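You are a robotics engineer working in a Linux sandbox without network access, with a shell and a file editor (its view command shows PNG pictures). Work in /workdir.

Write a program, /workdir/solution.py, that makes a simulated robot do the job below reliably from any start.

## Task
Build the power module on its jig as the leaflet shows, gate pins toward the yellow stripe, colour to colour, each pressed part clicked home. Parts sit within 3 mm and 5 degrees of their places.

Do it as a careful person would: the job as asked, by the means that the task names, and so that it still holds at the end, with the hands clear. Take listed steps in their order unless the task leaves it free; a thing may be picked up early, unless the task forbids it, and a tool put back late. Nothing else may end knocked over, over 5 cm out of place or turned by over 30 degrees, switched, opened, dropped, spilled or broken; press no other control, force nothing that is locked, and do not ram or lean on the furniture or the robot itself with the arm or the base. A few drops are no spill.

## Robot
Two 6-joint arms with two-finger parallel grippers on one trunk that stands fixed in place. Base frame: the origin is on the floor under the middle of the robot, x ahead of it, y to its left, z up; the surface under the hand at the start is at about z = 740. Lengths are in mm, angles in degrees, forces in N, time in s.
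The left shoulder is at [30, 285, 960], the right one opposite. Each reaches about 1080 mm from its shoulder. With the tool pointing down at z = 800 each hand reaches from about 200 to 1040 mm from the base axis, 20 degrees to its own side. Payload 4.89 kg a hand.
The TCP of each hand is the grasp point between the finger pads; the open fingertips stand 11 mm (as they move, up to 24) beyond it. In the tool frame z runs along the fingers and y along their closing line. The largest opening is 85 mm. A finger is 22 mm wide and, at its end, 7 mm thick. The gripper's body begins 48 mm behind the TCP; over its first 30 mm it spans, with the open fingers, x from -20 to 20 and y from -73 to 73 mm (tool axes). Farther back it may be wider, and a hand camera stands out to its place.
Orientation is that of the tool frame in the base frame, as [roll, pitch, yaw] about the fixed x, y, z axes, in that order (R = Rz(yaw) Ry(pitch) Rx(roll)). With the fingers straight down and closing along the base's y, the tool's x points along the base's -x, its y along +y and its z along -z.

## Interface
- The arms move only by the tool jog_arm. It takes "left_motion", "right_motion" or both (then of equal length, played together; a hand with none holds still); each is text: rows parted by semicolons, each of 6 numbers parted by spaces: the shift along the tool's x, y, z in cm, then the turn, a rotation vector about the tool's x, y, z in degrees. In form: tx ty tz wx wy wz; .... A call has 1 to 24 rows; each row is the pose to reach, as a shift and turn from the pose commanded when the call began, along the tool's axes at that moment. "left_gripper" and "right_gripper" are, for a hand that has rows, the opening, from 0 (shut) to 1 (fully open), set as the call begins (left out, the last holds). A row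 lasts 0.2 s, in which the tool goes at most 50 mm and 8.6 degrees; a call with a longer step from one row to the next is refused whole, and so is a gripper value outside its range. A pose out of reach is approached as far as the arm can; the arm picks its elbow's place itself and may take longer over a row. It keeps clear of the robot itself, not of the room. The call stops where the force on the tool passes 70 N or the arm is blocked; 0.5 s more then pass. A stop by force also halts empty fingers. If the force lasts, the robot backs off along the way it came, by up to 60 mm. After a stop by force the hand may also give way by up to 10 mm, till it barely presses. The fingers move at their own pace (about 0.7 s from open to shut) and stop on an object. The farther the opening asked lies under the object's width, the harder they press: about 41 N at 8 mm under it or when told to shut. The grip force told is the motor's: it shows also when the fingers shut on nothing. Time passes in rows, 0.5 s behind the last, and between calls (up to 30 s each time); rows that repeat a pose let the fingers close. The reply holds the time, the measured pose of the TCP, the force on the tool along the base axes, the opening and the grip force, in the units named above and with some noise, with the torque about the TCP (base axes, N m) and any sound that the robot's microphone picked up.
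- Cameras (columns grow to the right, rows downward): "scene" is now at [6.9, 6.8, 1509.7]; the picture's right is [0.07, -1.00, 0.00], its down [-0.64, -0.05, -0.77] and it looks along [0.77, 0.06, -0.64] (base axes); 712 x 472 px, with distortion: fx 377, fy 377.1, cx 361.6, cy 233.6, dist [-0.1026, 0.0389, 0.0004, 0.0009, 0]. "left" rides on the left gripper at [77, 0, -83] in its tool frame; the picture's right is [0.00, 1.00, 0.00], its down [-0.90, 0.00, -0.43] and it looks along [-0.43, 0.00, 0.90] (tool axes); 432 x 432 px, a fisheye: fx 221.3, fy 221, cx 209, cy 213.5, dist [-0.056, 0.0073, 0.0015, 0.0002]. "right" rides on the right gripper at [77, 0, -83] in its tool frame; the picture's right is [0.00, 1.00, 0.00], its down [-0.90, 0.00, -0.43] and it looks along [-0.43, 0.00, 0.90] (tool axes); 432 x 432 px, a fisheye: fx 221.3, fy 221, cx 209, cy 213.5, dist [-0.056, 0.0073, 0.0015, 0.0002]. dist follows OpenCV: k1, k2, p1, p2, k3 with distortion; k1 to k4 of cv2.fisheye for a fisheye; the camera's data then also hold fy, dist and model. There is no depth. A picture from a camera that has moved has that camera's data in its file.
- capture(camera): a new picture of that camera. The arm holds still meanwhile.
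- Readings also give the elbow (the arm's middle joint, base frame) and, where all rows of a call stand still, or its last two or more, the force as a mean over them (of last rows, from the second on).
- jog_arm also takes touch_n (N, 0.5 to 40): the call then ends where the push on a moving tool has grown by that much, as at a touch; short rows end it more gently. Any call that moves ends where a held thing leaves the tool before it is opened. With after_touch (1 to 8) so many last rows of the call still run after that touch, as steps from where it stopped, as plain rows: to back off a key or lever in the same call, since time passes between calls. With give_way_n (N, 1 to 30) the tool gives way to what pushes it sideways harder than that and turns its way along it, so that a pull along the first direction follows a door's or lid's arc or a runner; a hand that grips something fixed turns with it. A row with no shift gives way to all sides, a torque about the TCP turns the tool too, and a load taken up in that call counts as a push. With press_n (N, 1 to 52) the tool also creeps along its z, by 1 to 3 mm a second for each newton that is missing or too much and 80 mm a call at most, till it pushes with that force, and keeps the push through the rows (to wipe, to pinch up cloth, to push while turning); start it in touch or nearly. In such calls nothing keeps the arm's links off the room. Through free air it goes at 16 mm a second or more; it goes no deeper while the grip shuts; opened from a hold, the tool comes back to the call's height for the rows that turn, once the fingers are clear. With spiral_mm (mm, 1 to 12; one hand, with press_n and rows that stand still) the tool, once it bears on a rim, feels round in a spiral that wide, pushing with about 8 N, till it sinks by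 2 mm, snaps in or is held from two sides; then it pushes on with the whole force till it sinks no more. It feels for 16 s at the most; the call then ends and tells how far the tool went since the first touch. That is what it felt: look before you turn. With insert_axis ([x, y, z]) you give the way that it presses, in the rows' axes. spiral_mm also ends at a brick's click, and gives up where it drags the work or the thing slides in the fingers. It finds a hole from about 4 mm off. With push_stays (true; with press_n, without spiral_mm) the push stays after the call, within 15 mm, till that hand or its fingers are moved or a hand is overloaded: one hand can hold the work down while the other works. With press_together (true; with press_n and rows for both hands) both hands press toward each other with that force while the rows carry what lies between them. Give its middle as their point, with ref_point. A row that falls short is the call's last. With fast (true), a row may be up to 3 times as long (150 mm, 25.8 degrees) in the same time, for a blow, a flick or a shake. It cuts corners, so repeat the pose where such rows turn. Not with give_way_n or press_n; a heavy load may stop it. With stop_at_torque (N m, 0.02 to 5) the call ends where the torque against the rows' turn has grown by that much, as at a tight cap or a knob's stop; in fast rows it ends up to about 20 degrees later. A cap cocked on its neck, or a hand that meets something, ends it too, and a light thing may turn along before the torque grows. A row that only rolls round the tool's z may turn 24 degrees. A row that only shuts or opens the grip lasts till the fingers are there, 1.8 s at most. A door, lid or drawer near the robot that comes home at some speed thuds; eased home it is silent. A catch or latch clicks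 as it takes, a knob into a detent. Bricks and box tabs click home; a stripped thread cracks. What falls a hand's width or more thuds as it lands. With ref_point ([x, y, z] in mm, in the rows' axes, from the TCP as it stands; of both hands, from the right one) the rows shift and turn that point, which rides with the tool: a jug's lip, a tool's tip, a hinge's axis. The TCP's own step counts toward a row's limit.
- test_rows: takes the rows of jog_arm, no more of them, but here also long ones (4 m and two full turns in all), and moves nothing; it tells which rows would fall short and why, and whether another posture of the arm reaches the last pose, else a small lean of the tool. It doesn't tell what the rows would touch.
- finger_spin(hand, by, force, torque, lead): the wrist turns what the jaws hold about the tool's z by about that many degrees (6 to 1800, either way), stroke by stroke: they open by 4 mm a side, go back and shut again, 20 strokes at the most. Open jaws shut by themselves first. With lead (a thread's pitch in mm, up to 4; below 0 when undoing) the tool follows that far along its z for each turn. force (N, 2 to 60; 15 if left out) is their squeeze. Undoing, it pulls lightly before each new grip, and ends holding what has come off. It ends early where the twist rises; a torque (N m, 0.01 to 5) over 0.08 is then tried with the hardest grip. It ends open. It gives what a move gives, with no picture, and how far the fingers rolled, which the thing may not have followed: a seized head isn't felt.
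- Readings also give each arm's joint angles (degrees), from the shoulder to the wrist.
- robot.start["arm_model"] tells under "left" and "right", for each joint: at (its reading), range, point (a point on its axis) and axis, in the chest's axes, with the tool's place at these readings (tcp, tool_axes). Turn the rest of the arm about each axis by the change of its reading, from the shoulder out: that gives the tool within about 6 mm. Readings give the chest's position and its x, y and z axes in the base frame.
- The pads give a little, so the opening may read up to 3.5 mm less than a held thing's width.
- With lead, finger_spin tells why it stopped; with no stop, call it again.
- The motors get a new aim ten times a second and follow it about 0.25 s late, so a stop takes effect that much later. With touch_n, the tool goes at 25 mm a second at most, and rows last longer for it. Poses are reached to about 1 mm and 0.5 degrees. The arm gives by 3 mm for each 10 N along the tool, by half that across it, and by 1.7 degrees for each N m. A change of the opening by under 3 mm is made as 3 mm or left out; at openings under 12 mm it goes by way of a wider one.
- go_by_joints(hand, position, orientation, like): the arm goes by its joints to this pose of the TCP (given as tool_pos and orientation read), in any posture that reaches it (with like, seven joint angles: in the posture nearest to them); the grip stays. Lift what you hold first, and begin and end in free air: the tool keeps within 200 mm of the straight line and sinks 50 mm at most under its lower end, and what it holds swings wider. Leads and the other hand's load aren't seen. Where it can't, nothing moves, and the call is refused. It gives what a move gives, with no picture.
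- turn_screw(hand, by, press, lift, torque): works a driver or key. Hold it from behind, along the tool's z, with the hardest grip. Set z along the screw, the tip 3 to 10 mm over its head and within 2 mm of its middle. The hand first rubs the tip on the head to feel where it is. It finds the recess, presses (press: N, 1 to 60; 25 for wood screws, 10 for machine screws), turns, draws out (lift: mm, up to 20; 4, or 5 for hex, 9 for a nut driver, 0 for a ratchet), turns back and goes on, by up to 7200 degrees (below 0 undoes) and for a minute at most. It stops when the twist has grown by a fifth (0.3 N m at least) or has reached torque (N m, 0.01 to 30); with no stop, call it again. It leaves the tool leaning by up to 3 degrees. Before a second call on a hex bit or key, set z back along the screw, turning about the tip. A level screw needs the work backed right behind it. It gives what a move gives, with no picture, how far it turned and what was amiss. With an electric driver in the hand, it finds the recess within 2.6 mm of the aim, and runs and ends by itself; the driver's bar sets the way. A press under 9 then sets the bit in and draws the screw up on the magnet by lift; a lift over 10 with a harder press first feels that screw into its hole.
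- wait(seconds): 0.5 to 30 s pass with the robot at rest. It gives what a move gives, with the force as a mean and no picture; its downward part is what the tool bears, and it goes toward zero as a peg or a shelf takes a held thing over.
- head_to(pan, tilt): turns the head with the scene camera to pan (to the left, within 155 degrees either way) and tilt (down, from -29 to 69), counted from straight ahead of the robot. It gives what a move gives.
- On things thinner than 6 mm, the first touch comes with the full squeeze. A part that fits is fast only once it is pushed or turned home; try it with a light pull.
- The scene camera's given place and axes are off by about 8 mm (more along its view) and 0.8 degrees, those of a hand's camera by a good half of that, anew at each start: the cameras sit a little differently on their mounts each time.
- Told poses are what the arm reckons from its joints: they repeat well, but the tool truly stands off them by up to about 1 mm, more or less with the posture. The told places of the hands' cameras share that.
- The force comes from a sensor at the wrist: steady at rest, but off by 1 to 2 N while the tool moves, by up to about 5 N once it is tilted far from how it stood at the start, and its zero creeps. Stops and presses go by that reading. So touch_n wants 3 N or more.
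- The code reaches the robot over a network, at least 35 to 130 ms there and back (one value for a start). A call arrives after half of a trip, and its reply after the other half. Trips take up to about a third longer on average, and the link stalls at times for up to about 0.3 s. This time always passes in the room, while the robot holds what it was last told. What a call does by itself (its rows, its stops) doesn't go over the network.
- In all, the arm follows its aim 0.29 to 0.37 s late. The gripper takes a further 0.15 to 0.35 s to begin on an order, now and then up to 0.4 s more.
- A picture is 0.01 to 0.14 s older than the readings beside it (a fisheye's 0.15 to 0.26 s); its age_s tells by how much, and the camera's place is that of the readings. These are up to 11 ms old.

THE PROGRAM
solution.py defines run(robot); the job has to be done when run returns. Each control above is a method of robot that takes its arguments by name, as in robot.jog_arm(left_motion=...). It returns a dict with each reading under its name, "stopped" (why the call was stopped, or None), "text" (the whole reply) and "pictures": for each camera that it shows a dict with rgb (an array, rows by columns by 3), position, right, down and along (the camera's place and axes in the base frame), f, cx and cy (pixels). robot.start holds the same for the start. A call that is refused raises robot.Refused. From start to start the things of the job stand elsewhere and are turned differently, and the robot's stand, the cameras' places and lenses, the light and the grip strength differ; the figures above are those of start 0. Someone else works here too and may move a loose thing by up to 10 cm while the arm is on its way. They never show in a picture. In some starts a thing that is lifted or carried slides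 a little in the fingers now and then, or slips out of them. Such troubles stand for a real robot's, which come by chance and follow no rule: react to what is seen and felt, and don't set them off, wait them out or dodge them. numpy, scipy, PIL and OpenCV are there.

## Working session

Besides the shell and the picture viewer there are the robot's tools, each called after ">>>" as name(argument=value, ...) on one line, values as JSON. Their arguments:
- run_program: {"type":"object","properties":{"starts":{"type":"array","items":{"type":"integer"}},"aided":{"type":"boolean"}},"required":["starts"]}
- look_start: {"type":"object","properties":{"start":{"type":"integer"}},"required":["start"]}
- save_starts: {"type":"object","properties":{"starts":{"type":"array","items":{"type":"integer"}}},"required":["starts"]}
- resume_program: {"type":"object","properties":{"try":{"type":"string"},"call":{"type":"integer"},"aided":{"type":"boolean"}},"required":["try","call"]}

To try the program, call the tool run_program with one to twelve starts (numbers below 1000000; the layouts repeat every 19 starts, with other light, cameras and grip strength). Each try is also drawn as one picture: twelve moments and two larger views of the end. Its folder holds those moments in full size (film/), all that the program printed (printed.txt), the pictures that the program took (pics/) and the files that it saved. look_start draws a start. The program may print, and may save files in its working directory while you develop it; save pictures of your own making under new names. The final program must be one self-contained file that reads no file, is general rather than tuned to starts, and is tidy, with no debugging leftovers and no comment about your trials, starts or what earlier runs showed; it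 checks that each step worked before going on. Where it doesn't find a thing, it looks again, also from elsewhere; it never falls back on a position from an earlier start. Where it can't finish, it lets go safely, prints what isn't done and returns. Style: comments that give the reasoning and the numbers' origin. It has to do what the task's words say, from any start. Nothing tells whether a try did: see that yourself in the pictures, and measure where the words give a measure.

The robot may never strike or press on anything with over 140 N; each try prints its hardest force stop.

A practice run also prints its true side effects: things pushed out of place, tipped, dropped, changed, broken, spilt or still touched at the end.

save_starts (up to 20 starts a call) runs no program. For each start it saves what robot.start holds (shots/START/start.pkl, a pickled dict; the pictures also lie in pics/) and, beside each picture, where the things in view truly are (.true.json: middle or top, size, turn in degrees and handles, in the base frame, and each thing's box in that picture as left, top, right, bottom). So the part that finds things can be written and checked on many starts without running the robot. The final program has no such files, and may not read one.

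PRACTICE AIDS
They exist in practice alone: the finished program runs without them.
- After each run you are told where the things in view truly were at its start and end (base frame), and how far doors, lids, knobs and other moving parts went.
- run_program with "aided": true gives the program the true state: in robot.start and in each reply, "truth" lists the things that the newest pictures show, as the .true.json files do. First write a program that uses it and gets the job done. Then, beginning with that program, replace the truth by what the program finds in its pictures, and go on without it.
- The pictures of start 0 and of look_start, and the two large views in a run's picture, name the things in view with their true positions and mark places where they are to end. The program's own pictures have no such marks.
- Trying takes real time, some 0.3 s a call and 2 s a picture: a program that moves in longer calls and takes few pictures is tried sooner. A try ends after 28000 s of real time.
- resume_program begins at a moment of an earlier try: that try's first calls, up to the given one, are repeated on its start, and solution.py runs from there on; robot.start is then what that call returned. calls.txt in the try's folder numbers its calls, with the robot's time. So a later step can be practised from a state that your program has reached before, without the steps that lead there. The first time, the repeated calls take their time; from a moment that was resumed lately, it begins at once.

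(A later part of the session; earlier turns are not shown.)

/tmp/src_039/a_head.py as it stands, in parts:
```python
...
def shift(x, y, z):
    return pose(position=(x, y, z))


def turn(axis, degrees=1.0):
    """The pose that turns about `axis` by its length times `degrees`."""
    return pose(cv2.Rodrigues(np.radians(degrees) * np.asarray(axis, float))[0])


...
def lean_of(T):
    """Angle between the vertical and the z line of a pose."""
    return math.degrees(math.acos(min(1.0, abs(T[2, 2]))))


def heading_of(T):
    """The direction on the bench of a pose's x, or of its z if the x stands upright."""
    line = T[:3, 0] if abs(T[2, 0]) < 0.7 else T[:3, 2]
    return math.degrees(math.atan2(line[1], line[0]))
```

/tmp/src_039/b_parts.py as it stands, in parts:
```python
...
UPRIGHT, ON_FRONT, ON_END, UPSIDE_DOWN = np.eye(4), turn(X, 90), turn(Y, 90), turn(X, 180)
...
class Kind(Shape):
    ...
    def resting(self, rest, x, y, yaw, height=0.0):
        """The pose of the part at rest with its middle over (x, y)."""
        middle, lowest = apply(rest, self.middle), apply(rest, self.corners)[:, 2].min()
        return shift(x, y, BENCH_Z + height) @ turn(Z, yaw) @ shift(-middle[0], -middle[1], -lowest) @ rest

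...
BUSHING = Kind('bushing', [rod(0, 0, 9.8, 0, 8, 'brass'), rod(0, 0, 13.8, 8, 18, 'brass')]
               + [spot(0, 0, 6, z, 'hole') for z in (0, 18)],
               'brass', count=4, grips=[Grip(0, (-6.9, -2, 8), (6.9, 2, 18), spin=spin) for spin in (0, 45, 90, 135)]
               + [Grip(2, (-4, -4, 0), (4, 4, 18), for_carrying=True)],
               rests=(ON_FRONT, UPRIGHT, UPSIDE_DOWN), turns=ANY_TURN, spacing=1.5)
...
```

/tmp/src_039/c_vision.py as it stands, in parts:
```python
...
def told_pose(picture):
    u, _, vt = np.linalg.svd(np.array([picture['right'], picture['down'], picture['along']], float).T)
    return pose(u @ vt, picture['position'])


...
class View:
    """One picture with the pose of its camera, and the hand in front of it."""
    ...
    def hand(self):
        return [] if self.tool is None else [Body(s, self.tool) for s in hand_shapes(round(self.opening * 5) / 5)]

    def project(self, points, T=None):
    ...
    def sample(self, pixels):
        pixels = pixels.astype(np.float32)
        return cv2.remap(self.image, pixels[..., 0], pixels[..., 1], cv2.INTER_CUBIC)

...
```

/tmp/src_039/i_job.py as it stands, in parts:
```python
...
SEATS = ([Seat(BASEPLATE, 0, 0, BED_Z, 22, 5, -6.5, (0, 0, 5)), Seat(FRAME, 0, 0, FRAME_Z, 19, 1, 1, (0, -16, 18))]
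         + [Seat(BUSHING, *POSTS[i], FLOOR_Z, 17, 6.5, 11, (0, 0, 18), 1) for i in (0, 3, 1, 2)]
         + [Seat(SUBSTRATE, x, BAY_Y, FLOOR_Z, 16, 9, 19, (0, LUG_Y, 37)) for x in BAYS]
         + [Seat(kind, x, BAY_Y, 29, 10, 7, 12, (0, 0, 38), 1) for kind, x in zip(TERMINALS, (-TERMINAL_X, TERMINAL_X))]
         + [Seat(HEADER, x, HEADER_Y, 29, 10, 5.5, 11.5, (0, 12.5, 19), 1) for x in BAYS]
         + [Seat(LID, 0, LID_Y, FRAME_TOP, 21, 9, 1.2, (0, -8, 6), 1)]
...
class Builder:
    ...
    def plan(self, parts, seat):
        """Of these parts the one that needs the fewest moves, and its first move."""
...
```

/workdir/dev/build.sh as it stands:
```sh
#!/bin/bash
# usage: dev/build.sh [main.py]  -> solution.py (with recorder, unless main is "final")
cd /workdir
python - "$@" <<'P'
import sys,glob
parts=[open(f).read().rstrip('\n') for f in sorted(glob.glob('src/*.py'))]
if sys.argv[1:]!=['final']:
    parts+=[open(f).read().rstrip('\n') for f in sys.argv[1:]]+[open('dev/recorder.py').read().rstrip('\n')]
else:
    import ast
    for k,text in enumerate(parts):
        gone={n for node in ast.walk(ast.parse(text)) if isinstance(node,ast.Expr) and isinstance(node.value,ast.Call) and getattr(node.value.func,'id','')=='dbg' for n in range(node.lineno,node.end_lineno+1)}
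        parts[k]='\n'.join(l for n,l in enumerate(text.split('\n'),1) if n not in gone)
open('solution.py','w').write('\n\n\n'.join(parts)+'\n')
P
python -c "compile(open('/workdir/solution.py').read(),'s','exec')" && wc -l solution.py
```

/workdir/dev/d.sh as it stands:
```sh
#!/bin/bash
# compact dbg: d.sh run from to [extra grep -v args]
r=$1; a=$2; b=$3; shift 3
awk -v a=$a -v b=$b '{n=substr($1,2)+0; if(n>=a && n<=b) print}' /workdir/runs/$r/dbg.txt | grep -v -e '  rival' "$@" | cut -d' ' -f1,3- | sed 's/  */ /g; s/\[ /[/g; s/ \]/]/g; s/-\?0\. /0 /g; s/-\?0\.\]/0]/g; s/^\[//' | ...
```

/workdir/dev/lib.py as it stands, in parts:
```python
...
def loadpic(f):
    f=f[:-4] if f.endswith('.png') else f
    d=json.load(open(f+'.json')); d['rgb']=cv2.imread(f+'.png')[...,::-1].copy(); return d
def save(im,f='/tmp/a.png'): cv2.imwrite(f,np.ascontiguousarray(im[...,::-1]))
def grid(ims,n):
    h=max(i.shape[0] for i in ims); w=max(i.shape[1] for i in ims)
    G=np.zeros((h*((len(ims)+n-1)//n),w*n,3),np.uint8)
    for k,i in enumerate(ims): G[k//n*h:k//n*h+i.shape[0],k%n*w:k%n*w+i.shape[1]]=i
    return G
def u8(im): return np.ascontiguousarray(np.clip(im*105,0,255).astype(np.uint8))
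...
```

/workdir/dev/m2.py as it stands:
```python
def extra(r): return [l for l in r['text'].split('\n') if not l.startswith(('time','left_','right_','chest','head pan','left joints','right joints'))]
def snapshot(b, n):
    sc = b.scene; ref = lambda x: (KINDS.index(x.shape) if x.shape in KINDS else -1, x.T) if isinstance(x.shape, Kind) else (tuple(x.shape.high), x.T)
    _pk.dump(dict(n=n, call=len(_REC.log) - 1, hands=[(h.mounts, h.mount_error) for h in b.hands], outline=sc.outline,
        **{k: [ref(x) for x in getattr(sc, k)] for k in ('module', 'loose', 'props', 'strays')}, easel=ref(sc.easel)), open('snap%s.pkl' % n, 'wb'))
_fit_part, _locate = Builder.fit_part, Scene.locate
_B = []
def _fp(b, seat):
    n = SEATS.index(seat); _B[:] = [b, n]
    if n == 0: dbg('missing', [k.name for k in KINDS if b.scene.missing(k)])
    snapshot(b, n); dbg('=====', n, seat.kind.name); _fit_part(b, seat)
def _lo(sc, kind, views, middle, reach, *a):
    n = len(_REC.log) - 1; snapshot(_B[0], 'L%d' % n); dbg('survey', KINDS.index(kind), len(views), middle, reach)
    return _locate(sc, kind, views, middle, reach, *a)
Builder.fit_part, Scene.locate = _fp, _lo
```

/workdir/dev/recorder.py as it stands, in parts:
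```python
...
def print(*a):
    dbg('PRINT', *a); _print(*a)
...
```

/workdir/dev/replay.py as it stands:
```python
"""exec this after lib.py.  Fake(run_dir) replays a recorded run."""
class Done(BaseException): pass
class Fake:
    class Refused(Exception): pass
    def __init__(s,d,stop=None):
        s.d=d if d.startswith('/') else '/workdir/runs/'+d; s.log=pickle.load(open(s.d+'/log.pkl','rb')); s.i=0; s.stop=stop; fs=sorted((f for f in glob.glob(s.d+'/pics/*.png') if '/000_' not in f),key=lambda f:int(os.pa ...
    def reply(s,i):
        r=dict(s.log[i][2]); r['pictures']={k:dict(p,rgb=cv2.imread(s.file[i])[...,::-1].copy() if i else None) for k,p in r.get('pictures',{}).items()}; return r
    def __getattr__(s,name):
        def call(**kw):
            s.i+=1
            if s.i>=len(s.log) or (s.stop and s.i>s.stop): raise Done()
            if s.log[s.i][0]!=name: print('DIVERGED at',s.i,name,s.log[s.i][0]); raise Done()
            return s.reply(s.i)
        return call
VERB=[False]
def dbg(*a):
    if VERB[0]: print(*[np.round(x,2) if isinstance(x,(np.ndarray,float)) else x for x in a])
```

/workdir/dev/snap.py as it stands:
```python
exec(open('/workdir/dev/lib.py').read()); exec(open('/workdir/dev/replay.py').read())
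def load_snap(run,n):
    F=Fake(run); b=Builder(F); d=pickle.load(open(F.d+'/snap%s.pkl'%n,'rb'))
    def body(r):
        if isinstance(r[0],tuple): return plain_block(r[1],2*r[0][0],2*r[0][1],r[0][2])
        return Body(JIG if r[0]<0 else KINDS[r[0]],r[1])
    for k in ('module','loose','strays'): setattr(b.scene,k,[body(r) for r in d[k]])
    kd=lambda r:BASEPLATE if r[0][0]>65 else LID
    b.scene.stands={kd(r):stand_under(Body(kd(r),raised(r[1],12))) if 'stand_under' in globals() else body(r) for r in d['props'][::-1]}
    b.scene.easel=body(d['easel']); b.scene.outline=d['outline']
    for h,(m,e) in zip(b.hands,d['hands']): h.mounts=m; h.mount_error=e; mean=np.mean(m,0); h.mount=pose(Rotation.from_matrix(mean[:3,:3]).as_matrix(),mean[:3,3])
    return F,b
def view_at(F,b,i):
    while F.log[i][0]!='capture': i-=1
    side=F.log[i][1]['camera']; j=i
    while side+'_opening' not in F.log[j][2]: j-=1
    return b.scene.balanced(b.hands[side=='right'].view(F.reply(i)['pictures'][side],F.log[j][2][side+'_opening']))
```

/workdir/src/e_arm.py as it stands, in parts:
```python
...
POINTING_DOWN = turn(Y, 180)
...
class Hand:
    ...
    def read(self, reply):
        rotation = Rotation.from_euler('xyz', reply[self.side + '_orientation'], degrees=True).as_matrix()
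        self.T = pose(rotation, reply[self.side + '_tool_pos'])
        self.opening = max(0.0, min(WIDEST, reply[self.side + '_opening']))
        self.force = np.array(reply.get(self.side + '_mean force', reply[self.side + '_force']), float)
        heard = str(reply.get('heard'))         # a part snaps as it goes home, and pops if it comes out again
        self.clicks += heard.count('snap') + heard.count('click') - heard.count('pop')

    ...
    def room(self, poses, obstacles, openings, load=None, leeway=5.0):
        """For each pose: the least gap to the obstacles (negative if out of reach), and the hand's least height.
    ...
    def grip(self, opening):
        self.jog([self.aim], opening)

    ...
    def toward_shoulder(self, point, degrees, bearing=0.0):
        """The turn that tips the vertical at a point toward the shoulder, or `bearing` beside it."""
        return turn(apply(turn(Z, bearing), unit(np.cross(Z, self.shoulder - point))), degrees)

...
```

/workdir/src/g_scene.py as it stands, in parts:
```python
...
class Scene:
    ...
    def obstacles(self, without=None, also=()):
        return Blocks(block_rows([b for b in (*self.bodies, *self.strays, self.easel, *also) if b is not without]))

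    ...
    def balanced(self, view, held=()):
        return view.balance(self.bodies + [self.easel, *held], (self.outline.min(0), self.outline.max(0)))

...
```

```bash
cd /workdir; dev/d.sh 040_start113 0 200 -e found -e '  dropped'; python dev/mkresume.py 039_start111 241 L241 1
```

```text
0 ===== 1 frame
10 survey 0 3 [519.3 -619.4 959.7] 110
10 located frame [] None None
21 survey 0 3 [870.38 119.64 740] 80
21 located frame [0.02 0 0] [985.37 281.67 749.] [0 0 1.]
29 survey 0 3 [870.44 -20.36 740] 80
29 located frame [0] [870.48 48.4 773.94] [0 0 1.]
42 stray 915.9 254.44 38.01 63.34
44 plan frame stops 0 left w 59.0 lean 0.0 0.0 to [870.41 49.64 761.] merit 2.16 2
46 plan frame stops 0 left w 59.0 lean 0.0 0.0 to [870.41 49.64 761.] merit 2.16 2
49 hover fit True [1.34 1.06] 1.71 [913.39 341.62 749.]
51 at grasp [-0.13 0.1 -0.26] [0 0.3 0.15]
55 in hand 0.85 [0 0.29 0.09] [-0.74 0.26 -0.17]
55 module 1.0 [0.24 0.49 0] -0.04
57 feel [0.22 0.38 1.81] F [0.2 1.6 1.3] o 58.8
58 spiral [-0.85 -1.77 -0.89] F [-1.65 0.91 5.59] o 58.8
64 press 6 True 0.02 [-0.48 1.18 5.18] lean 0 16.0 clicks 0
65 PRINT ok
65 cpu 30.5
2227 solution.py
```

>>> resume_program(try="039_start111", call=241)

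```text
start 111: the program ran to its end; ended at 613 s after 72 calls; force stops 0; side effects: none; picture: runs/041_start111/film.png
truly, at the start (base frame, mm): module baseplate middle [922.0, 350.0, 754.0], turned -77.0 degrees; case frame middle [811.0, 402.0, 749.0], turned 90.0 degrees; die substrate middle [657.0, 424.0, 758.0], turned -173.0 degrees; die substrate middle [729.0, 604.0, 758.0], turned 17.0 degrees; die substrate middle [715.0, 325.0, 758.0], turned 36.0 degrees; corner bushing middle [903.0, 67.0, 747.0], turned 14.0 degrees; corner bushing middle [680.0, -27.0, 747.0], turned -118.0 degrees; corner bushing middle [923.0, 185.0, 747.0], turned -103.0 degrees; corner bushing middle [690.0, 266.0, 747.0], turned 79.0 degrees; gate pin header middle [771.0, -195.0, 743.0], turned 155.0 degrees; gate pin header middle [946.0, -4.0, 743.0], turned -77.0 degrees; gate pin header middle [894.0, -255.0, 743.0], turned 69.0 degrees; red supply terminal middle [658.0, 31.0, 759.0], turned -99.0 degrees; blue supply terminal middle [738.0, -60.0, 759.0], turned -74.0 degrees; module lid middle [924.0, -128.0, 755.0], turned -94.0 degrees; orange lug cover middle [925.0, 130.0, 745.0], turned 47.0 degrees
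truly, at the end (base frame, mm): module baseplate middle [820.0, 150.0, 760.0], turned 90.0 degrees; case frame middle [820.0, 150.0, 770.0], turned -90.0 degrees; die substrate middle [729.0, 604.0, 758.0], turned 17.0 degrees; corner bushing middle [804.0, 62.0, 772.0], turned 31.0 degrees; corner bushing middle [805.0, 238.0, 772.0], turned -30.0 degrees; corner bushing middle [836.0, 62.0, 772.0], turned -64.0 degrees; corner bushing middle [837.0, 238.0, 772.0], turned 151.0 degrees; gate pin header middle [771.0, -195.0, 743.0], turned 155.0 degrees; gate pin header middle [946.0, -4.0, 743.0], turned -77.0 degrees; gate pin header middle [894.0, -255.0, 743.0], turned 69.0 degrees; red supply terminal middle [658.0, 31.0, 759.0], turned -99.0 degrees; blue supply terminal middle [738.0, -60.0, 759.0], turned -74.0 degrees; module lid middle [924.0, -128.0, 755.0], turned -94.0 degrees; orange lug cover middle [925.0, 130.0, 745.0], turned 47.0 degrees; green lug cover middle [708.0, -344.0, 745.0], turned -62.0 degrees; yellow lug cover middle [867.0, -41.0, 745.0], turned 180.0 degrees
ok
```

```bash
cd /workdir; dev/d.sh 041_start111 0 200 -e found -e '  dropped'; rm -rf /tmp/src_042; cp -r src /tmp/src_042; dev/build.sh final; awk 'length>120' solution.py; grep -c dbg solution.py; python -m pyflakes solution.py 2>&1 | head -5; df -h /workdir | tail -1; md5sum solution.py
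```

```text
0 ===== 5 bushing
10 survey 10 3 [519.2 -619.8 959.2] 110
10 located bushing [] None None
21 survey 10 3 [819.98 221.03 740] 80
21 located bushing [1.29 1.29 1.29 1.29 1.29 1.29] [913.27 268.13 745.14] [-0.82 0.57 0.03]
21 -> 1.29 False [912.68 268.01 746.9] -86.36
27 survey 10 3 [912.68 268.01 746.9] 30
27 located bushing [1.21 1.21 1.2 1.2 1.2 1.2] [912.99 268.47 746.9] [0 1. 0]
27 -> 1.21 False [912.99 268.47 746.9] -89.02
27 plan bushing stops 2 left w 18.0 lean 0.0 0.0 to [707.79 144.5 746.9] merit 4.52 168
30 at grasp [-0.37 0.14 -0.48] [-0.1 -0.2 0.18]
36 set down 1.5 [0.2 -0.2 0.6]
38 plan bushing stops 1 left w 13.8 lean 45.0 45.0 to [700 140 740.05] merit 2.87 25
40 plan bushing stops 1 left w 13.8 lean 45.0 45.0 to [700 140 740.05] merit 2.87 25
42 hover fit True [1.23] 1.69 [700.59 139.83 746.9]
44 at grasp [-0.06 0.48 -0.43] [0.1 0.1 0.2]
50 set down -0.48 [0.5 0.3 3.4]
52 plan bushing stops 0 left w 13.8 lean 0.0 0.0 to [835.89 63.02 763.] merit 2.14 2
54 plan bushing stops 0 left w 13.8 lean 0.0 0.0 to [835.89 63.02 763.] merit 2.14 2
56 hover fit True [1.39 0.9] 1.83 [699.94 140.23 749.05]
58 at grasp [-0.36 0.16 -0.06] [0 0 0]
63 module 0.95 [-0.62 0.1 0] 0.08
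65 feel [0.02 0.15 1.85] F [1. -0.1 0.9] o 13.9
71 heard snap
71 press 30 True -0.18 [-6.08 2.96 23.89] lean 0 1.0 clicks 1
72 PRINT ok
72 cpu 28.73
2131 solution.py
0
python3.13: No module named pyflakes
/dev/vda        252G  3.8G   78G   5% /
7e434afda6ca8459c0536a91e030abad  solution.py
```

>>> run_program(starts=[121,122,123,124,125,126,127,128,129,130])

```text
start 121: the program ran to its end; ended at 1547 s after 748 calls; force stops 0; side effects: none; picture: runs/042_start121/film.png
truly, at the start (base frame, mm): module baseplate middle [943.0, 335.0, 754.0], turned -92.0 degrees; case frame middle [780.0, 362.0, 749.0], turned 81.0 degrees; die substrate middle [647.0, 469.0, 758.0], turned -175.0 degrees; die substrate middle [941.0, 180.0, 758.0], turned -65.0 degrees; die substrate middle [915.0, 75.0, 758.0], turned -5.0 degrees; corner bushing middle [752.0, 185.0, 747.0], turned 68.0 degrees; corner bushing middle [699.0, -18.0, 747.0], turned 111.0 degrees; corner bushing middle [675.0, -229.0, 747.0], turned 35.0 degrees; gate pin header middle [856.0, -277.0, 743.0], turned 56.0 degrees; gate pin header middle [703.0, 103.0, 743.0], turned 129.0 degrees; gate pin header middle [851.0, -122.0, 743.0], turned -73.0 degrees; red supply terminal middle [694.0, -100.0, 759.0], turned -117.0 degrees; blue supply terminal middle [851.0, -199.0, 759.0], turned -126.0 degrees; module lid middle [957.0, -199.0, 755.0], turned -121.0 degrees; orange lug cover middle [894.0, -64.0, 745.0], turned -25.0 degrees; green lug cover middle [629.0, -352.0, 745.0], turned 113.0 degrees
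truly, at the end (base frame, mm): case frame middle [821.0, 50.0, 770.0], turned -90.0 degrees; corner bushing middle [837.0, -38.0, 772.0], turned 90.0 degrees; corner bushing middle [837.0, 138.0, 772.0], turned 156.0 degrees; corner bushing middle [805.0, 138.0, 772.0], turned 124.0 degrees; corner bushing middle [805.0, -38.0, 772.0], turned -159.0 degrees; gate pin header middle [798.0, 8.0, 782.0], turned -90.0 degrees; gate pin header middle [798.0, 92.0, 782.0], turned -90.0 degrees; gate pin header middle [798.0, 50.0, 782.0], turned -90.0 degrees; red supply terminal middle [825.0, 118.0, 788.0], turned 90.0 degrees; blue supply terminal middle [825.0, -18.0, 788.0], turned 90.0 degrees; module lid middle [827.0, 50.0, 782.0], turned -90.0 degrees; orange lug cover middle [835.0, 92.0, 795.0], turned -90.0 degrees; green lug cover middle [835.0, 50.0, 795.0], turned 90.0 degrees; yellow lug cover middle [835.0, 8.0, 795.0], turned -90.0 degrees; shorting bar middle [798.0, 50.0, 794.0], turned 90.0 degrees
the frame does not lie as it seemed to
the blue terminal slipped out of the fingers
the header slipped out of the fingers
the yellow cover slipped out of the fingers
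the shorting bar does not go into its seat
The module is built.

start 122: the program ran to its end; ended at 805 s after 338 calls; force stops 0; side effects: none; picture: runs/042_start122/film.png
truly, at the start (base frame, mm): module baseplate middle [915.0, 438.0, 754.0], turned -91.0 degrees; case frame middle [824.0, 410.0, 749.0], turned -93.0 degrees; die substrate middle [716.0, 568.0, 758.0], turned 134.0 degrees; die substrate middle [740.0, 488.0, 758.0], turned -48.0 degrees; die substrate middle [787.0, 219.0, 758.0], turned -7.0 degrees; corner bushing middle [715.0, 264.0, 747.0], turned 164.0 degrees; corner bushing middle [732.0, 138.0, 747.0], turned 166.0 degrees; corner bushing middle [879.0, -49.0, 747.0], turned 142.0 degrees; gate pin header middle [779.0, -110.0, 743.0], turned 92.0 degrees; gate pin header middle [759.0, 15.0, 743.0], turned -60.0 degrees; gate pin header middle [832.0, -142.0, 743.0], turned 61.0 degrees; red supply terminal middle [823.0, -93.0, 759.0], turned -82.0 degrees; blue supply terminal middle [772.0, -162.0, 759.0], turned -65.0 degrees; module lid middle [907.0, -202.0, 755.0], turned -87.0 degrees; orange lug cover middle [726.0, -157.0, 745.0], turned 49.0 degrees; green lug cover middle [846.0, -247.0, 745.0], turned 159.0 degrees
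truly, at the end (base frame, mm): module baseplate middle [870.0, 100.0, 760.0], turned 90.0 degrees; case frame middle [870.0, 99.0, 770.0], turned -90.0 degrees; die substrate middle [716.0, 568.0, 758.0], turned 134.0 degrees; die substrate middle [740.0, 488.0, 758.0], turned -48.0 degrees; die substrate middle [787.0, 219.0, 758.0], turned -7.0 degrees; corner bushing middle [1023.0, 20.0, 747.0], turned -120.0 degrees; corner bushing middle [886.0, 187.0, 772.0], turned -24.0 degrees; corner bushing middle [854.0, 11.0, 772.0], turned -6.0 degrees; corner bushing middle [854.0, 187.0, 772.0], turned 156.0 degrees; gate pin header middle [779.0, -110.0, 743.0], turned 92.0 degrees; gate pin header middle [759.0, 15.0, 743.0], turned -60.0 degrees; gate pin header middle [832.0, -142.0, 743.0], turned 61.0 degrees; red supply terminal middle [823.0, -93.0, 759.0], turned -82.0 degrees; blue supply terminal middle [772.0, -162.0, 759.0], turned -65.0 degrees; module lid middle [907.0, -202.0, 755.0], turned -87.0 degrees; orange lug cover middle [726.0, -157.0, 745.0], turned 49.0 degrees
the bushing does not lie as it seemed to
the bushing slipped out of the fingers
the bushing does not lie as it seemed to
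no way was found to take the bushing
no way was found to take the bushing
no way was found to take the bushing
no way was found to take the bushing
no way was found to take the bushing
no way was found to take the bushing
no way was found to take the bushing
no way was found to take the bushing
no way was found to take the bushing
no way was found to take the bushing
no way was found to take the bushing
no way was found to take the bushing
no way was found to take the bushing
no way was found to take the bushing
no way was found to take the bushing
no way was found to take the bushing
Stopped: the bushing could not be fitted. Not fitted: bushing, substrate, substrate, substrate, red terminal, blue terminal, header, header, header, lid, orange cover, green cover, yellow cover, shorting bar

start 123: the program ran to its end; ended at 1311 s after 652 calls; force stops 0; side effects: none; picture: runs/042_start123/film.png
truly, at the start (base frame, mm): module baseplate middle [928.0, 373.0, 754.0], turned -61.0 degrees; case frame middle [760.0, 313.0, 749.0], turned -80.0 degrees; die substrate middle [669.0, 277.0, 758.0], turned 15.0 degrees; die substrate middle [930.0, 521.0, 758.0], turned -161.0 degrees; die substrate middle [734.0, 82.0, 758.0], turned 14.0 degrees; corner bushing middle [699.0, -38.0, 747.0], turned 131.0 degrees; corner bushing middle [652.0, 404.0, 747.0], turned 89.0 degrees; corner bushing middle [861.0, 222.0, 747.0], turned -105.0 degrees; corner bushing middle [639.0, 9.0, 747.0], turned 89.0 degrees; gate pin header middle [660.0, 194.0, 743.0], turned 51.0 degrees; gate pin header middle [1045.0, -216.0, 743.0], turned -7.0 degrees; gate pin header middle [703.0, 24.0, 743.0], turned -92.0 degrees; red supply terminal middle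 [660.0, -113.0, 759.0], turned -78.0 degrees; blue supply terminal middle [800.0, -79.0, 759.0], turned -74.0 degrees; module lid middle [926.0, -215.0, 755.0], turned -92.0 degrees; orange lug cover middle [862.0, -155.0, 745.0], turned -162.0 degrees
truly, at the end (base frame, mm): case frame middle [820.0, 50.0, 770.0], turned -90.0 degrees; corner bushing middle [836.0, 138.0, 772.0], turned 35.0 degrees; corner bushing middle [835.0, -38.0, 772.0], turned 145.0 degrees; corner bushing middle [804.0, 138.0, 772.0], turned -25.0 degrees; corner bushing middle [803.0, -38.0, 772.0], turned 146.0 degrees; gate pin header middle [797.0, 50.0, 782.0], turned -90.0 degrees; gate pin header middle [797.0, 8.0, 782.0], turned -90.0 degrees; gate pin header middle [797.0, 92.0, 782.0], turned 90.0 degrees; red supply terminal middle [824.0, 118.0, 788.0], turned 90.0 degrees; blue supply terminal middle [824.0, -18.0, 788.0], turned -90.0 degrees; module lid middle [826.0, 50.0, 782.0], turned -90.0 degrees; orange lug cover middle [834.0, 92.0, 795.0], turned -90.0 degrees; green lug cover middle [834.0, 50.0, 795.0], turned 90.0 degrees; yellow lug cover middle [834.0, 8.0, 795.0], turned -90.0 degrees; shorting bar middle [797.0, 50.0, 794.0], turned -90.0 degrees
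the baseplate slipped out of the fingers
the frame does not lie as it seemed to
the header has to be pushed into the open first
The module is built.

start 124: the program ran to its end; ended at 1578 s after 773 calls; force stops 0; side effects: none; picture: runs/042_start124/film.png
truly, at the start (base frame, mm): module baseplate middle [957.0, 349.0, 754.0], turned -97.0 degrees; case frame middle [858.0, 353.0, 749.0], turned -84.0 degrees; die substrate middle [687.0, 439.0, 758.0], turned 47.0 degrees; die substrate middle [698.0, 368.0, 758.0], turned -115.0 degrees; die substrate middle [740.0, 254.0, 758.0], turned 2.0 degrees; corner bushing middle [676.0, 256.0, 747.0], turned 178.0 degrees; corner bushing middle [751.0, 102.0, 747.0], turned 49.0 degrees; corner bushing middle [798.0, 105.0, 747.0], turned 36.0 degrees; corner bushing middle [831.0, -290.0, 747.0], turned 33.0 degrees; gate pin header middle [961.0, 102.0, 743.0], turned -75.0 degrees; gate pin header middle [948.0, -419.0, 743.0], turned 169.0 degrees; gate pin header middle [786.0, 9.0, 743.0], turned 62.0 degrees; red supply terminal middle [940.0, -95.0, 759.0], turned -78.0 degrees; blue supply terminal middle [879.0, -162.0, 759.0], turned -112.0 degrees; module lid middle [1007.0, -254.0, 755.0], turned -101.0 degrees; orange lug cover middle [936.0, -166.0, 745.0], turned -20.0 degrees
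truly, at the end (base frame, mm): case frame middle [870.0, 50.0, 770.0], turned -90.0 degrees; corner bushing middle [886.0, 138.0, 772.0], turned -30.0 degrees; corner bushing middle [854.0, 138.0, 772.0], turned -165.0 degrees; corner bushing middle [886.0, -38.0, 772.0], turned 145.0 degrees; corner bushing middle [854.0, -38.0, 772.0], turned -160.0 degrees; gate pin header middle [847.0, 50.0, 782.0], turned -90.0 degrees; gate pin header middle [847.0, 8.0, 782.0], turned -90.0 degrees; gate pin header middle [847.0, 92.0, 782.0], turned -90.0 degrees; red supply terminal middle [875.0, 118.0, 788.0], turned 90.0 degrees; blue supply terminal middle [875.0, -18.0, 788.0], turned 90.0 degrees; module lid middle [876.0, 50.0, 782.0], turned -90.0 degrees; orange lug cover middle [885.0, 92.0, 795.0], turned -90.0 degrees; green lug cover middle [885.0, 50.0, 795.0], turned -91.0 degrees; yellow lug cover middle [885.0, 8.0, 795.0], turned -90.0 degrees; shorting bar middle [847.0, 50.0, 794.0], turned 90.0 degrees
the bushing slipped out of the fingers
the red terminal slipped out of the fingers
the header slipped out of the fingers
The module is built.

start 125: the program ran to its end; ended at 1319 s after 673 calls; force stops 0; side effects: none; picture: runs/042_start125/film.png
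truly, at the start (base frame, mm): module baseplate middle [902.0, 272.0, 754.0], turned -106.0 degrees; case frame middle [785.0, 228.0, 749.0], turned -89.0 degrees; die substrate middle [682.0, 82.0, 758.0], turned 39.0 degrees; die substrate middle [686.0, 251.0, 758.0], turned 142.0 degrees; die substrate middle [879.0, 456.0, 758.0], turned 78.0 degrees; corner bushing middle [737.0, -59.0, 747.0], turned 153.0 degrees; corner bushing middle [928.0, -129.0, 747.0], turned 171.0 degrees; corner bushing middle [744.0, -10.0, 747.0], turned -47.0 degrees; corner bushing middle [840.0, -302.0, 747.0], turned -95.0 degrees; gate pin header middle [817.0, -233.0, 743.0], turned -143.0 degrees; gate pin header middle [682.0, -403.0, 743.0], turned -22.0 degrees; gate pin header middle [769.0, -247.0, 743.0], turned -39.0 degrees; red supply terminal middle [736.0, -120.0, 759.0], turned -90.0 degrees; blue supply terminal middle [762.0, -184.0, 759.0], turned -89.0 degrees; module lid middle [907.0, -295.0, 755.0], turned -107.0 degrees; orange lug cover middle [990.0, -249.0, 745.0], turned 2.0 degrees
truly, at the end (base frame, mm): case frame middle [820.0, 0.0, 770.0], turned -90.0 degrees; corner bushing middle [836.0, -88.0, 772.0], turned 145.0 degrees; corner bushing middle [804.0, 88.0, 772.0], turned 26.0 degrees; corner bushing middle [836.0, 88.0, 772.0], turned 121.0 degrees; corner bushing middle [804.0, -88.0, 772.0], turned -174.0 degrees; gate pin header middle [797.0, 0.0, 782.0], turned -90.0 degrees; gate pin header middle [797.0, -42.0, 782.0], turned 90.0 degrees; gate pin header middle [797.0, 42.0, 782.0], turned -90.0 degrees; red supply terminal middle [825.0, 68.0, 788.0], turned 91.0 degrees; blue supply terminal middle [825.0, -68.0, 788.0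], turned 90.0 degrees; module lid middle [826.0, 0.0, 782.0], turned -90.0 degrees; orange lug cover middle [835.0, 42.0, 795.0], turned 90.0 degrees; green lug cover middle [835.0, 0.0, 795.0], turned -90.0 degrees; yellow lug cover middle [835.0, -42.0, 795.0], turned -90.0 degrees; shorting bar middle [797.0, 0.0, 794.0], turned 89.0 degrees
the fingers did not get hold of the header as they should
The module is built.

start 126: the program ran to its end; ended at 1373 s after 725 calls; force stops 0; side effects: none; picture: runs/042_start126/film.png
truly, at the start (base frame, mm): module baseplate middle [971.0, 392.0, 754.0], turned -103.0 degrees; case frame middle [842.0, 416.0, 749.0], turned -90.0 degrees; die substrate middle [751.0, 403.0, 758.0], turned 114.0 degrees; die substrate middle [915.0, 562.0, 758.0], turned 136.0 degrees; die substrate middle [776.0, 248.0, 758.0], turned -127.0 degrees; corner bushing middle [729.0, 326.0, 747.0], turned 130.0 degrees; corner bushing middle [682.0, 472.0, 747.0], turned -101.0 degrees; corner bushing middle [704.0, -140.0, 747.0], turned -173.0 degrees; gate pin header middle [839.0, -188.0, 743.0], turned -6.0 degrees; gate pin header middle [665.0, -30.0, 743.0], turned 102.0 degrees; gate pin header middle [722.0, -238.0, 743.0], turned 138.0 degrees; red supply terminal middle [880.0, -62.0, 759.0], turned -71.0 degrees; blue supply terminal middle [792.0, -61.0, 759.0], turned -84.0 degrees; module lid middle [982.0, -152.0, 755.0], turned -76.0 degrees; orange lug cover middle [849.0, -262.0, 745.0], turned 62.0 degrees; green lug cover middle [803.0, -97.0, 745.0], turned 97.0 degrees
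truly, at the end (base frame, mm): case frame middle [871.0, 150.0, 770.0], turned -90.0 degrees; corner bushing middle [855.0, 238.0, 772.0], turned -35.0 degrees; corner bushing middle [887.0, 62.0, 772.0], turned 126.0 degrees; corner bushing middle [855.0, 62.0, 772.0], turned 63.0 degrees; corner bushing middle [887.0, 238.0, 772.0], turned 37.0 degrees; gate pin header middle [848.0, 150.0, 782.0], turned -90.0 degrees; gate pin header middle [848.0, 108.0, 782.0], turned 90.0 degrees; gate pin header middle [848.0, 192.0, 782.0], turned -90.0 degrees; red supply terminal middle [875.0, 218.0, 788.0], turned 90.0 degrees; blue supply terminal middle [875.0, 82.0, 788.0], turned 90.0 degrees; module lid middle [877.0, 150.0, 782.0], turned -90.0 degrees; orange lug cover middle [885.0, 192.0, 795.0], turned 90.0 degrees; green lug cover middle [885.0, 150.0, 795.0], turned -90.0 degrees; yellow lug cover middle [885.0, 108.0, 795.0], turned 90.0 degrees; shorting bar middle [848.0, 150.0, 794.0], turned 90.0 degrees
The module is built.

start 127: the program ran to its end; ended at 1284 s after 704 calls; force stops 0; side effects: none; picture: runs/042_start127/film.png
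truly, at the start (base frame, mm): module baseplate middle [918.0, 299.0, 754.0], turned -99.0 degrees; case frame middle [818.0, 365.0, 749.0], turned -94.0 degrees; die substrate middle [733.0, 125.0, 758.0], turned -85.0 degrees; die substrate middle [715.0, 202.0, 758.0], turned -105.0 degrees; die substrate middle [695.0, 365.0, 758.0], turned 167.0 degrees; corner bushing middle [729.0, 46.0, 747.0], turned 62.0 degrees; corner bushing middle [909.0, -143.0, 747.0], turned 45.0 degrees; gate pin header middle [977.0, -88.0, 743.0], turned 35.0 degrees; gate pin header middle [782.0, -92.0, 743.0], turned -49.0 degrees; gate pin header middle [861.0, -102.0, 743.0], turned 33.0 degrees; red supply terminal middle [710.0, -168.0, 759.0], turned -54.0 degrees; blue supply terminal middle [750.0, -160.0, 759.0], turned -64.0 degrees; module lid middle [867.0, -232.0, 755.0], turned -50.0 degrees; orange lug cover middle [659.0, -1.0, 745.0], turned 107.0 degrees; green lug cover middle [963.0, -2.0, 745.0], turned 57.0 degrees; yellow lug cover middle [748.0, -215.0, 745.0], turned 65.0 degrees
truly, at the end (base frame, mm): case frame middle [821.0, 50.0, 770.0], turned -90.0 degrees; corner bushing middle [837.0, 138.0, 772.0], turned 174.0 degrees; corner bushing middle [805.0, 138.0, 772.0], turned -54.0 degrees; corner bushing middle [837.0, -38.0, 772.0], turned 64.0 degrees; corner bushing middle [805.0, -38.0, 772.0], turned 30.0 degrees; gate pin header middle [798.0, 50.0, 782.0], turned -90.0 degrees; gate pin header middle [798.0, 92.0, 782.0], turned -90.0 degrees; gate pin header middle [798.0, 8.0, 782.0], turned -90.0 degrees; red supply terminal middle [825.0, 118.0, 788.0], turned 90.0 degrees; blue supply terminal middle [825.0, -18.0, 788.0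], turned 91.0 degrees; module lid middle [827.0, 50.0, 782.0], turned -91.0 degrees; orange lug cover middle [836.0, 92.0, 795.0], turned -90.0 degrees; green lug cover middle [835.0, 50.0, 795.0], turned 90.0 degrees; yellow lug cover middle [834.0, 8.0, 795.0], turned -90.0 degrees; shorting bar middle [798.0, 50.0, 794.0], turned -90.0 degrees
The module is built.

start 128: the program ran to its end; ended at 1297 s after 693 calls; force stops 0; side effects: none; picture: runs/042_start128/film.png
truly, at the start (base frame, mm): module baseplate middle [917.0, 386.0, 754.0], turned -76.0 degrees; case frame middle [794.0, 334.0, 749.0], turned -88.0 degrees; die substrate middle [697.0, 235.0, 758.0], turned 86.0 degrees; die substrate middle [692.0, 312.0, 758.0], turned 32.0 degrees; die substrate middle [727.0, -17.0, 758.0], turned 123.0 degrees; corner bushing middle [653.0, 183.0, 747.0], turned -162.0 degrees; corner bushing middle [933.0, 171.0, 747.0], turned -38.0 degrees; corner bushing middle [739.0, 145.0, 747.0], turned 61.0 degrees; corner bushing middle [665.0, 94.0, 747.0], turned -111.0 degrees; gate pin header middle [766.0, -448.0, 743.0], turned 109.0 degrees; gate pin header middle [835.0, -358.0, 743.0], turned 59.0 degrees; gate pin header middle [863.0, -213.0, 743.0], turned -87.0 degrees; red supply terminal middle [751.0, -166.0, 759.0], turned -126.0 degrees; blue supply terminal middle [867.0, -248.0, 759.0], turned -120.0 degrees; module lid middle [939.0, -233.0, 755.0], turned -89.0 degrees; orange lug cover middle [961.0, -140.0, 745.0], turned 79.0 degrees
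truly, at the end (base frame, mm): case frame middle [820.0, 49.0, 770.0], turned -90.0 degrees; corner bushing middle [804.0, 137.0, 772.0], turned 34.0 degrees; corner bushing middle [804.0, -39.0, 772.0], turned -24.0 degrees; corner bushing middle [836.0, -39.0, 772.0], turned 77.0 degrees; corner bushing middle [836.0, 137.0, 772.0], turned -36.0 degrees; gate pin header middle [797.0, 91.0, 782.0], turned 90.0 degrees; gate pin header middle [797.0, 7.0, 782.0], turned -90.0 degrees; gate pin header middle [797.0, 49.0, 782.0], turned -89.0 degrees; red supply terminal middle [824.0, 117.0, 788.0], turned 90.0 degrees; blue supply terminal middle [824.0, -19.0, 788.0], turned 90.0 degrees; module lid middle [826.0, 49.0, 782.0], turned -90.0 degrees; orange lug cover middle [834.0, 91.0, 795.0], turned -90.0 degrees; green lug cover middle [834.0, 49.0, 795.0], turned 90.0 degrees; yellow lug cover middle [834.0, 7.0, 795.0], turned -90.0 degrees; shorting bar middle [797.0, 49.0, 794.0], turned -90.0 degrees
the frame slipped out of the fingers
the fingers did not get hold of the orange cover as they should
The module is built.

start 129: the program ran to its end; ended at 1301 s after 694 calls; force stops 0; side effects: none; picture: runs/042_start129/film.png
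truly, at the start (base frame, mm): module baseplate middle [935.0, 270.0, 754.0], turned -90.0 degrees; case frame middle [802.0, 231.0, 749.0], turned 45.0 degrees; die substrate middle [659.0, 190.0, 758.0], turned 78.0 degrees; die substrate middle [895.0, 52.0, 758.0], turned 0.0 degrees; die substrate middle [714.0, 391.0, 758.0], turned -31.0 degrees; corner bushing middle [789.0, 90.0, 747.0], turned 128.0 degrees; corner bushing middle [704.0, 63.0, 747.0], turned 59.0 degrees; corner bushing middle [906.0, -208.0, 747.0], turned 142.0 degrees; corner bushing middle [683.0, -383.0, 747.0], turned -162.0 degrees; gate pin header middle [743.0, -87.0, 743.0], turned -38.0 degrees; gate pin header middle [662.0, -198.0, 743.0], turned 123.0 degrees; gate pin header middle [633.0, -337.0, 743.0], turned -21.0 degrees; red supply terminal middle [890.0, -133.0, 759.0], turned -117.0 degrees; blue supply terminal middle [665.0, -247.0, 759.0], turned -123.0 degrees; module lid middle [837.0, -348.0, 755.0], turned -111.0 degrees; orange lug cover middle [743.0, -431.0, 745.0], turned 137.0 degrees
truly, at the end (base frame, mm): module baseplate middle [820.0, -50.0, 760.0], turned 90.0 degrees; case frame middle [821.0, -50.0, 770.0], turned -90.0 degrees; die substrate middle [825.0, -92.0, 781.0], turned -90.0 degrees; die substrate middle [825.0, -8.0, 781.0], turned -90.0 degrees; die substrate middle [825.0, -50.0, 781.0], turned -90.0 degrees; corner bushing middle [837.0, -138.0, 772.0], turned -23.0 degrees; corner bushing middle [837.0, 38.0, 772.0], turned 65.0 degrees; corner bushing middle [805.0, 38.0, 772.0], turned 36.0 degrees; corner bushing middle [805.0, -138.0, 772.0], turned 110.0 degrees; gate pin header middle [798.0, -8.0, 782.0], turned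 -90.0 degrees; gate pin header middle [798.0, -92.0, 782.0], turned 90.0 degrees; gate pin header middle [798.0, -50.0, 782.0], turned -90.0 degrees; red supply terminal middle [825.0, 18.0, 788.0], turned 90.0 degrees; blue supply terminal middle [825.0, -118.0, 788.0], turned 90.0 degrees; module lid middle [827.0, -50.0, 782.0], turned -90.0 degrees; orange lug cover middle [835.0, -8.0, 795.0], turned -90.0 degrees
the blue terminal slipped out of the fingers
The module is built.

start 130: the program ran to its end; ended at 1325 s after 705 calls; force stops 0; side effects: none; picture: runs/042_start130/film.png
truly, at the start (base frame, mm): module baseplate middle [922.0, 350.0, 754.0], turned -77.0 degrees; case frame middle [811.0, 402.0, 749.0], turned 90.0 degrees; die substrate middle [657.0, 424.0, 758.0], turned -173.0 degrees; die substrate middle [729.0, 604.0, 758.0], turned 17.0 degrees; die substrate middle [715.0, 325.0, 758.0], turned 36.0 degrees; corner bushing middle [680.0, -27.0, 747.0], turned -118.0 degrees; corner bushing middle [690.0, 266.0, 747.0], turned 79.0 degrees; gate pin header middle [771.0, -195.0, 743.0], turned 155.0 degrees; gate pin header middle [946.0, -4.0, 743.0], turned -77.0 degrees; gate pin header middle [894.0, -255.0, 743.0], turned 69.0 degrees; red supply terminal middle [658.0, 31.0, 759.0], turned -99.0 degrees; blue supply terminal middle [738.0, -60.0, 759.0], turned -74.0 degrees; module lid middle [924.0, -128.0, 755.0], turned -94.0 degrees; orange lug cover middle [925.0, 130.0, 745.0], turned 47.0 degrees; green lug cover middle [708.0, -344.0, 745.0], turned -62.0 degrees; yellow lug cover middle [867.0, -41.0, 745.0], turned 180.0 degrees
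truly, at the end (base frame, mm): case frame middle [820.0, 149.0, 770.0], turned -90.0 degrees; corner bushing middle [804.0, 61.0, 772.0], turned 35.0 degrees; corner bushing middle [804.0, 237.0, 772.0], turned -35.0 degrees; corner bushing middle [836.0, 61.0, 772.0], turned 125.0 degrees; corner bushing middle [836.0, 237.0, 772.0], turned 150.0 degrees; gate pin header middle [797.0, 191.0, 782.0], turned 90.0 degrees; gate pin header middle [797.0, 149.0, 782.0], turned -90.0 degrees; gate pin header middle [797.0, 107.0, 782.0], turned -90.0 degrees; red supply terminal middle [825.0, 217.0, 788.0], turned 89.0 degrees; blue supply terminal middle [825.0, 81.0, 788.0], turned 90.0 degrees; module lid middle [826.0, 149.0, 782.0], turned -90.0 degrees; orange lug cover middle [835.0, 191.0, 795.0], turned 90.0 degrees; green lug cover middle [835.0, 149.0, 795.0], turned -90.0 degrees; yellow lug cover middle [835.0, 107.0, 795.0], turned -90.0 degrees; shorting bar middle [797.0, 149.0, 794.0], turned -90.0 degrees
The module is built.
```

```bash
cd /workdir; cp solution.py /tmp/final_042.py; ls runs/042_start122 runs/042_start122/film; ls runs/042_start122/pics | grep png | wc -l;  ls runs/042_start122/pics | grep png | tr '\n' ' ' | cut -c1-1500; sed -n 205,250p runs/042_start122/calls.txt | tr '\n' ';'
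```

```text
runs/042_start122:
calls.txt
film
film.png
pics
printed.txt
solution.py

runs/042_start122/film:
00_0s.png
01_29s.png
02_51s.png
03_97s.png
04_155s.png
05_194s.png
06_243s.png
07_310s.png
08_386s.png
09_530s.png
10_686s.png
11_805s.png
107
000_left.png 000_right.png 000_scene.png 004_left.png 006_left.png 008_left.png 011_left.png 013_left.png 015_left.png 019_right.png 022_right.png 024_right.png 027_right.png 030_right.png 032_right.png 034_right.png 037_right.png 040_right.png 042_right.png 045_right.png 047_right.png 053_left.png 055_left.png 058_left.png 060_left.png 063_left.png 065_left.png 068_left.png 070_left.png 076_left.png 078_left.png 086_left.png 101_left.png 104_left.png 111_left.png 124_left.png 126_left.png 142_left.png 145_left.png 151_left.png 163_left.png 166_left.png 169_left.png 171_left.png 173_left.png 177_left.png 181_left.png 195_left.png 197_left.png 203_left.png 218_right.png 220_right.png 234_left.png 236_left.png 245_left.png 249_right.png 252_left.png 255_right.png 260_left.png 262_left.png 264_left.png 273_left.png 287_left.png 289_left.png 291_left.png 294_left.png 296_left.png 298_left.png 300_left.png 302_left.png 304_left.png 307_left.png 309_left.png 311_left.png 313_left.png 315_left.png 317_left.png 320_left.png 322_left.png 324_left.png 326_left.png 328_left.png 330_left.png 333_left.png 335_left.png 337_left.png 339_left.png 341_left.png 343_left.png 346_left.png 348_left.png 350_left.png 352_left.png 354_left.png 356_left.png 359_left.png 361_left.png 363_left.png 365_left.png 367_left.png 369_left.png 372_left.png 374_left.png 376_left.png 378_left.png 380_left.png 382_left.png 
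205 409.4 s jog_arm;206 410.6 s jog_arm;207 415.2 s jog_arm;208 416.1 s jog_arm;209 418.6 s jog_arm;210 418.7 s capture;211 423.4 s jog_arm;212 428.3 s jog_arm;213 428.4 s capture;214 434.0 s jog_arm;215 437.7 s jog_arm;216 437.8 s capture;217 442.1 s jog_arm;218 446.9 s jog_arm;219 446.9 s capture;220 448.0 s jog_arm;221 452.8 s jog_arm;222 456.7 s jog_arm;223 456.7 s capture;224 459.1 s jog_arm;225 459.1 s capture;226 461.4 s jog_arm;227 461.5 s capture;228 477.4 s jog_arm;229 478.3 s jog_arm;230 480.2 s jog_arm;231 482.1 s jog_arm;232 483.4 s jog_arm;233 484.5 s jog_arm;234 486.4 s jog_arm;235 486.5 s capture;236 487.5 s jog_arm;237 491.3 s jog_arm;238 494.3 s jog_arm;239 495.4 s jog_arm;240 496.4 s jog_arm;241 497.9 s jog_arm;242 499.0 s jog_arm;243 501.2 s jog_arm;244 503.5 s jog_arm;245 504.4 s jog_arm;246 505.4 s jog_arm;247 510.9 s jog_arm;248 510.9 s capture;249 512.8 s jog_arm;250 512.9 s capture;
```

View /workdir/runs/042_start122/film.png

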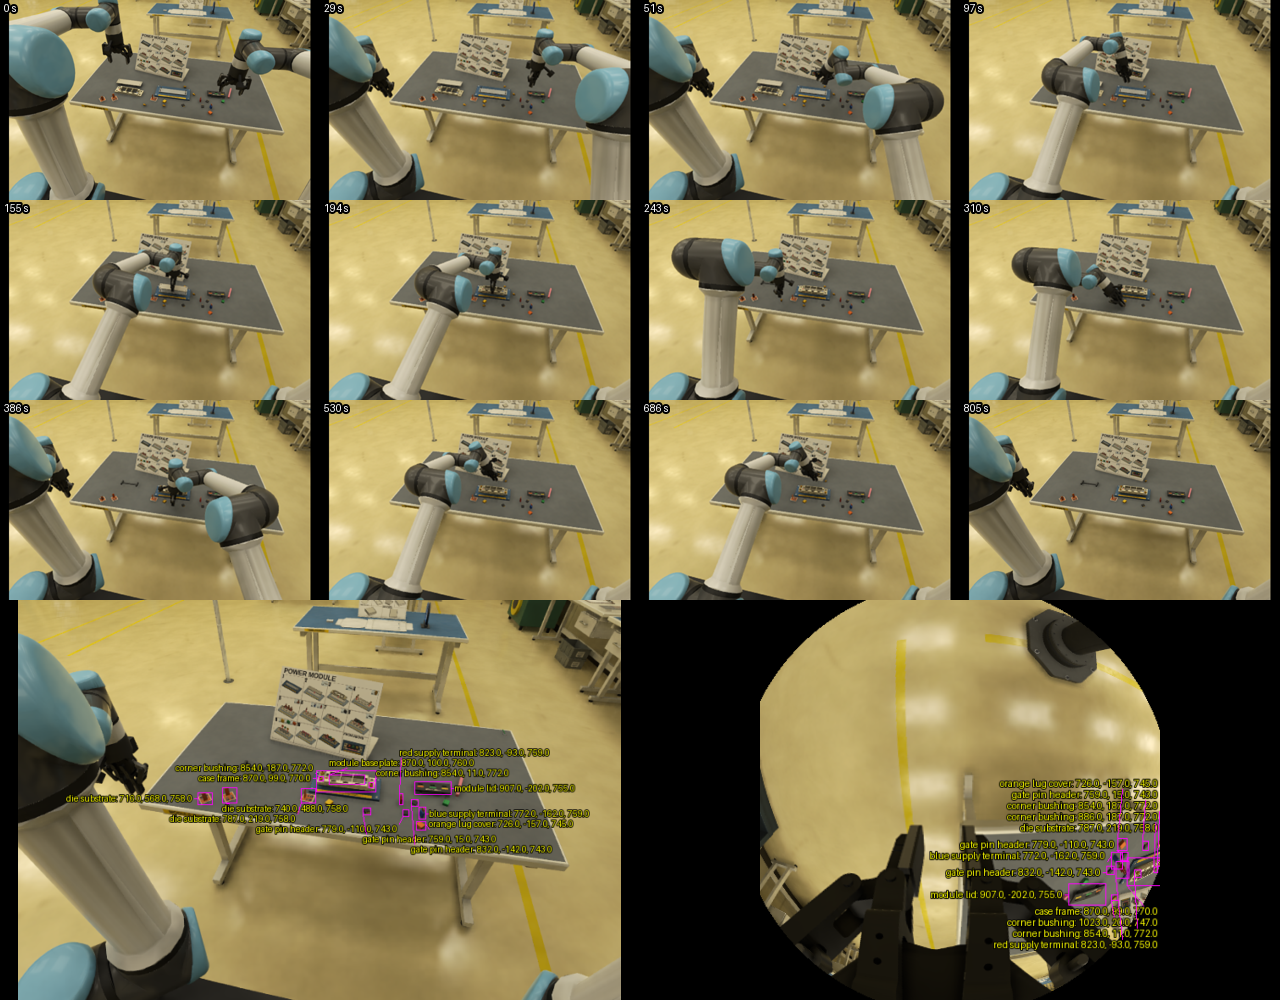

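```bash
cd /workdir; cat > /tmp/far.py <<'P'
exec(open('/workdir/dev/snap.py').read())
F,b=load_snap('037_start103',5); sc=b.scene
print('easel',sc.easel.T[:3,3],heading_of(sc.easel.T),sc.easel.shape.high, sc.outline)
ims=[]
for n in (378,380,382):
    p=loadpic(f'runs/042_start122/pics/{n}_left.png'); v=sc.balanced(View(p,told_pose(p)))
    x,y=np.meshgrid(np.arange(900,1130,.5),np.arange(-90,130,.5)); P=np.stack([x,y,0*x+747],-1)
    ims.append(u8(v.sample(v.project(P)))[::-1])
save(grid(ims,3))
part=[x for x in sc.loose if x.shape is BUSHING][0]
for yaw in range(0,180,10):
    part.T=BUSHING.resting(ON_FRONT,1023,20,yaw); t=time.time()
    try: p,m=b.plan([part],SEATS[5]); G=p.T@m.grasp; print(yaw,m.hand.side,m.grip and m.grip.width,G[:3,2].round(2),round(lean_of(G)),'%.1f'%m.merit,'%.0fs'%(time.time()-t))
    except Setback: print(yaw,'NONE')
for h in b.hands:
    for lean in (20,30,40,50,60):
        ok=[]
        for bearing in range(-90,91,10):
            T=shift(1023,20,742)@h.toward_shoulder(part.middle,lean,bearing)
            poses=np.array([T@turn(Z,yaw)@POINTING_DOWN@shift(0,0,-24) for yaw in range(0,360,30)])
            if (h.room(poses,sc.obstacles(without=part),(22,))[0]>1).any(): ok.append(bearing)
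        print(h.side,lean,ok)
P
python /tmp/far.py
```

```text
easel [1081.12  240.42  731.87] -11.309932474020215 [ 20. 223. 360.] [[ 660. -592.]
 [1236. -592.]
 [1236.  792.]
 [ 660.  792.]]
0 NONE
10 NONE
20 NONE
30 NONE
40 right 18.0 [ 0.54  0.45 -0.71] 45 1.1 0s
50 NONE
60 NONE
70 NONE
80 NONE
90 NONE
100 NONE
110 NONE
120 NONE
130 NONE
140 NONE
150 NONE
160 NONE
170 NONE
left 20 []
left 30 []
left 40 []
left 50 []
left 60 []
right 20 []
right 30 []
right 40 []
right 50 []
right 60 []
```

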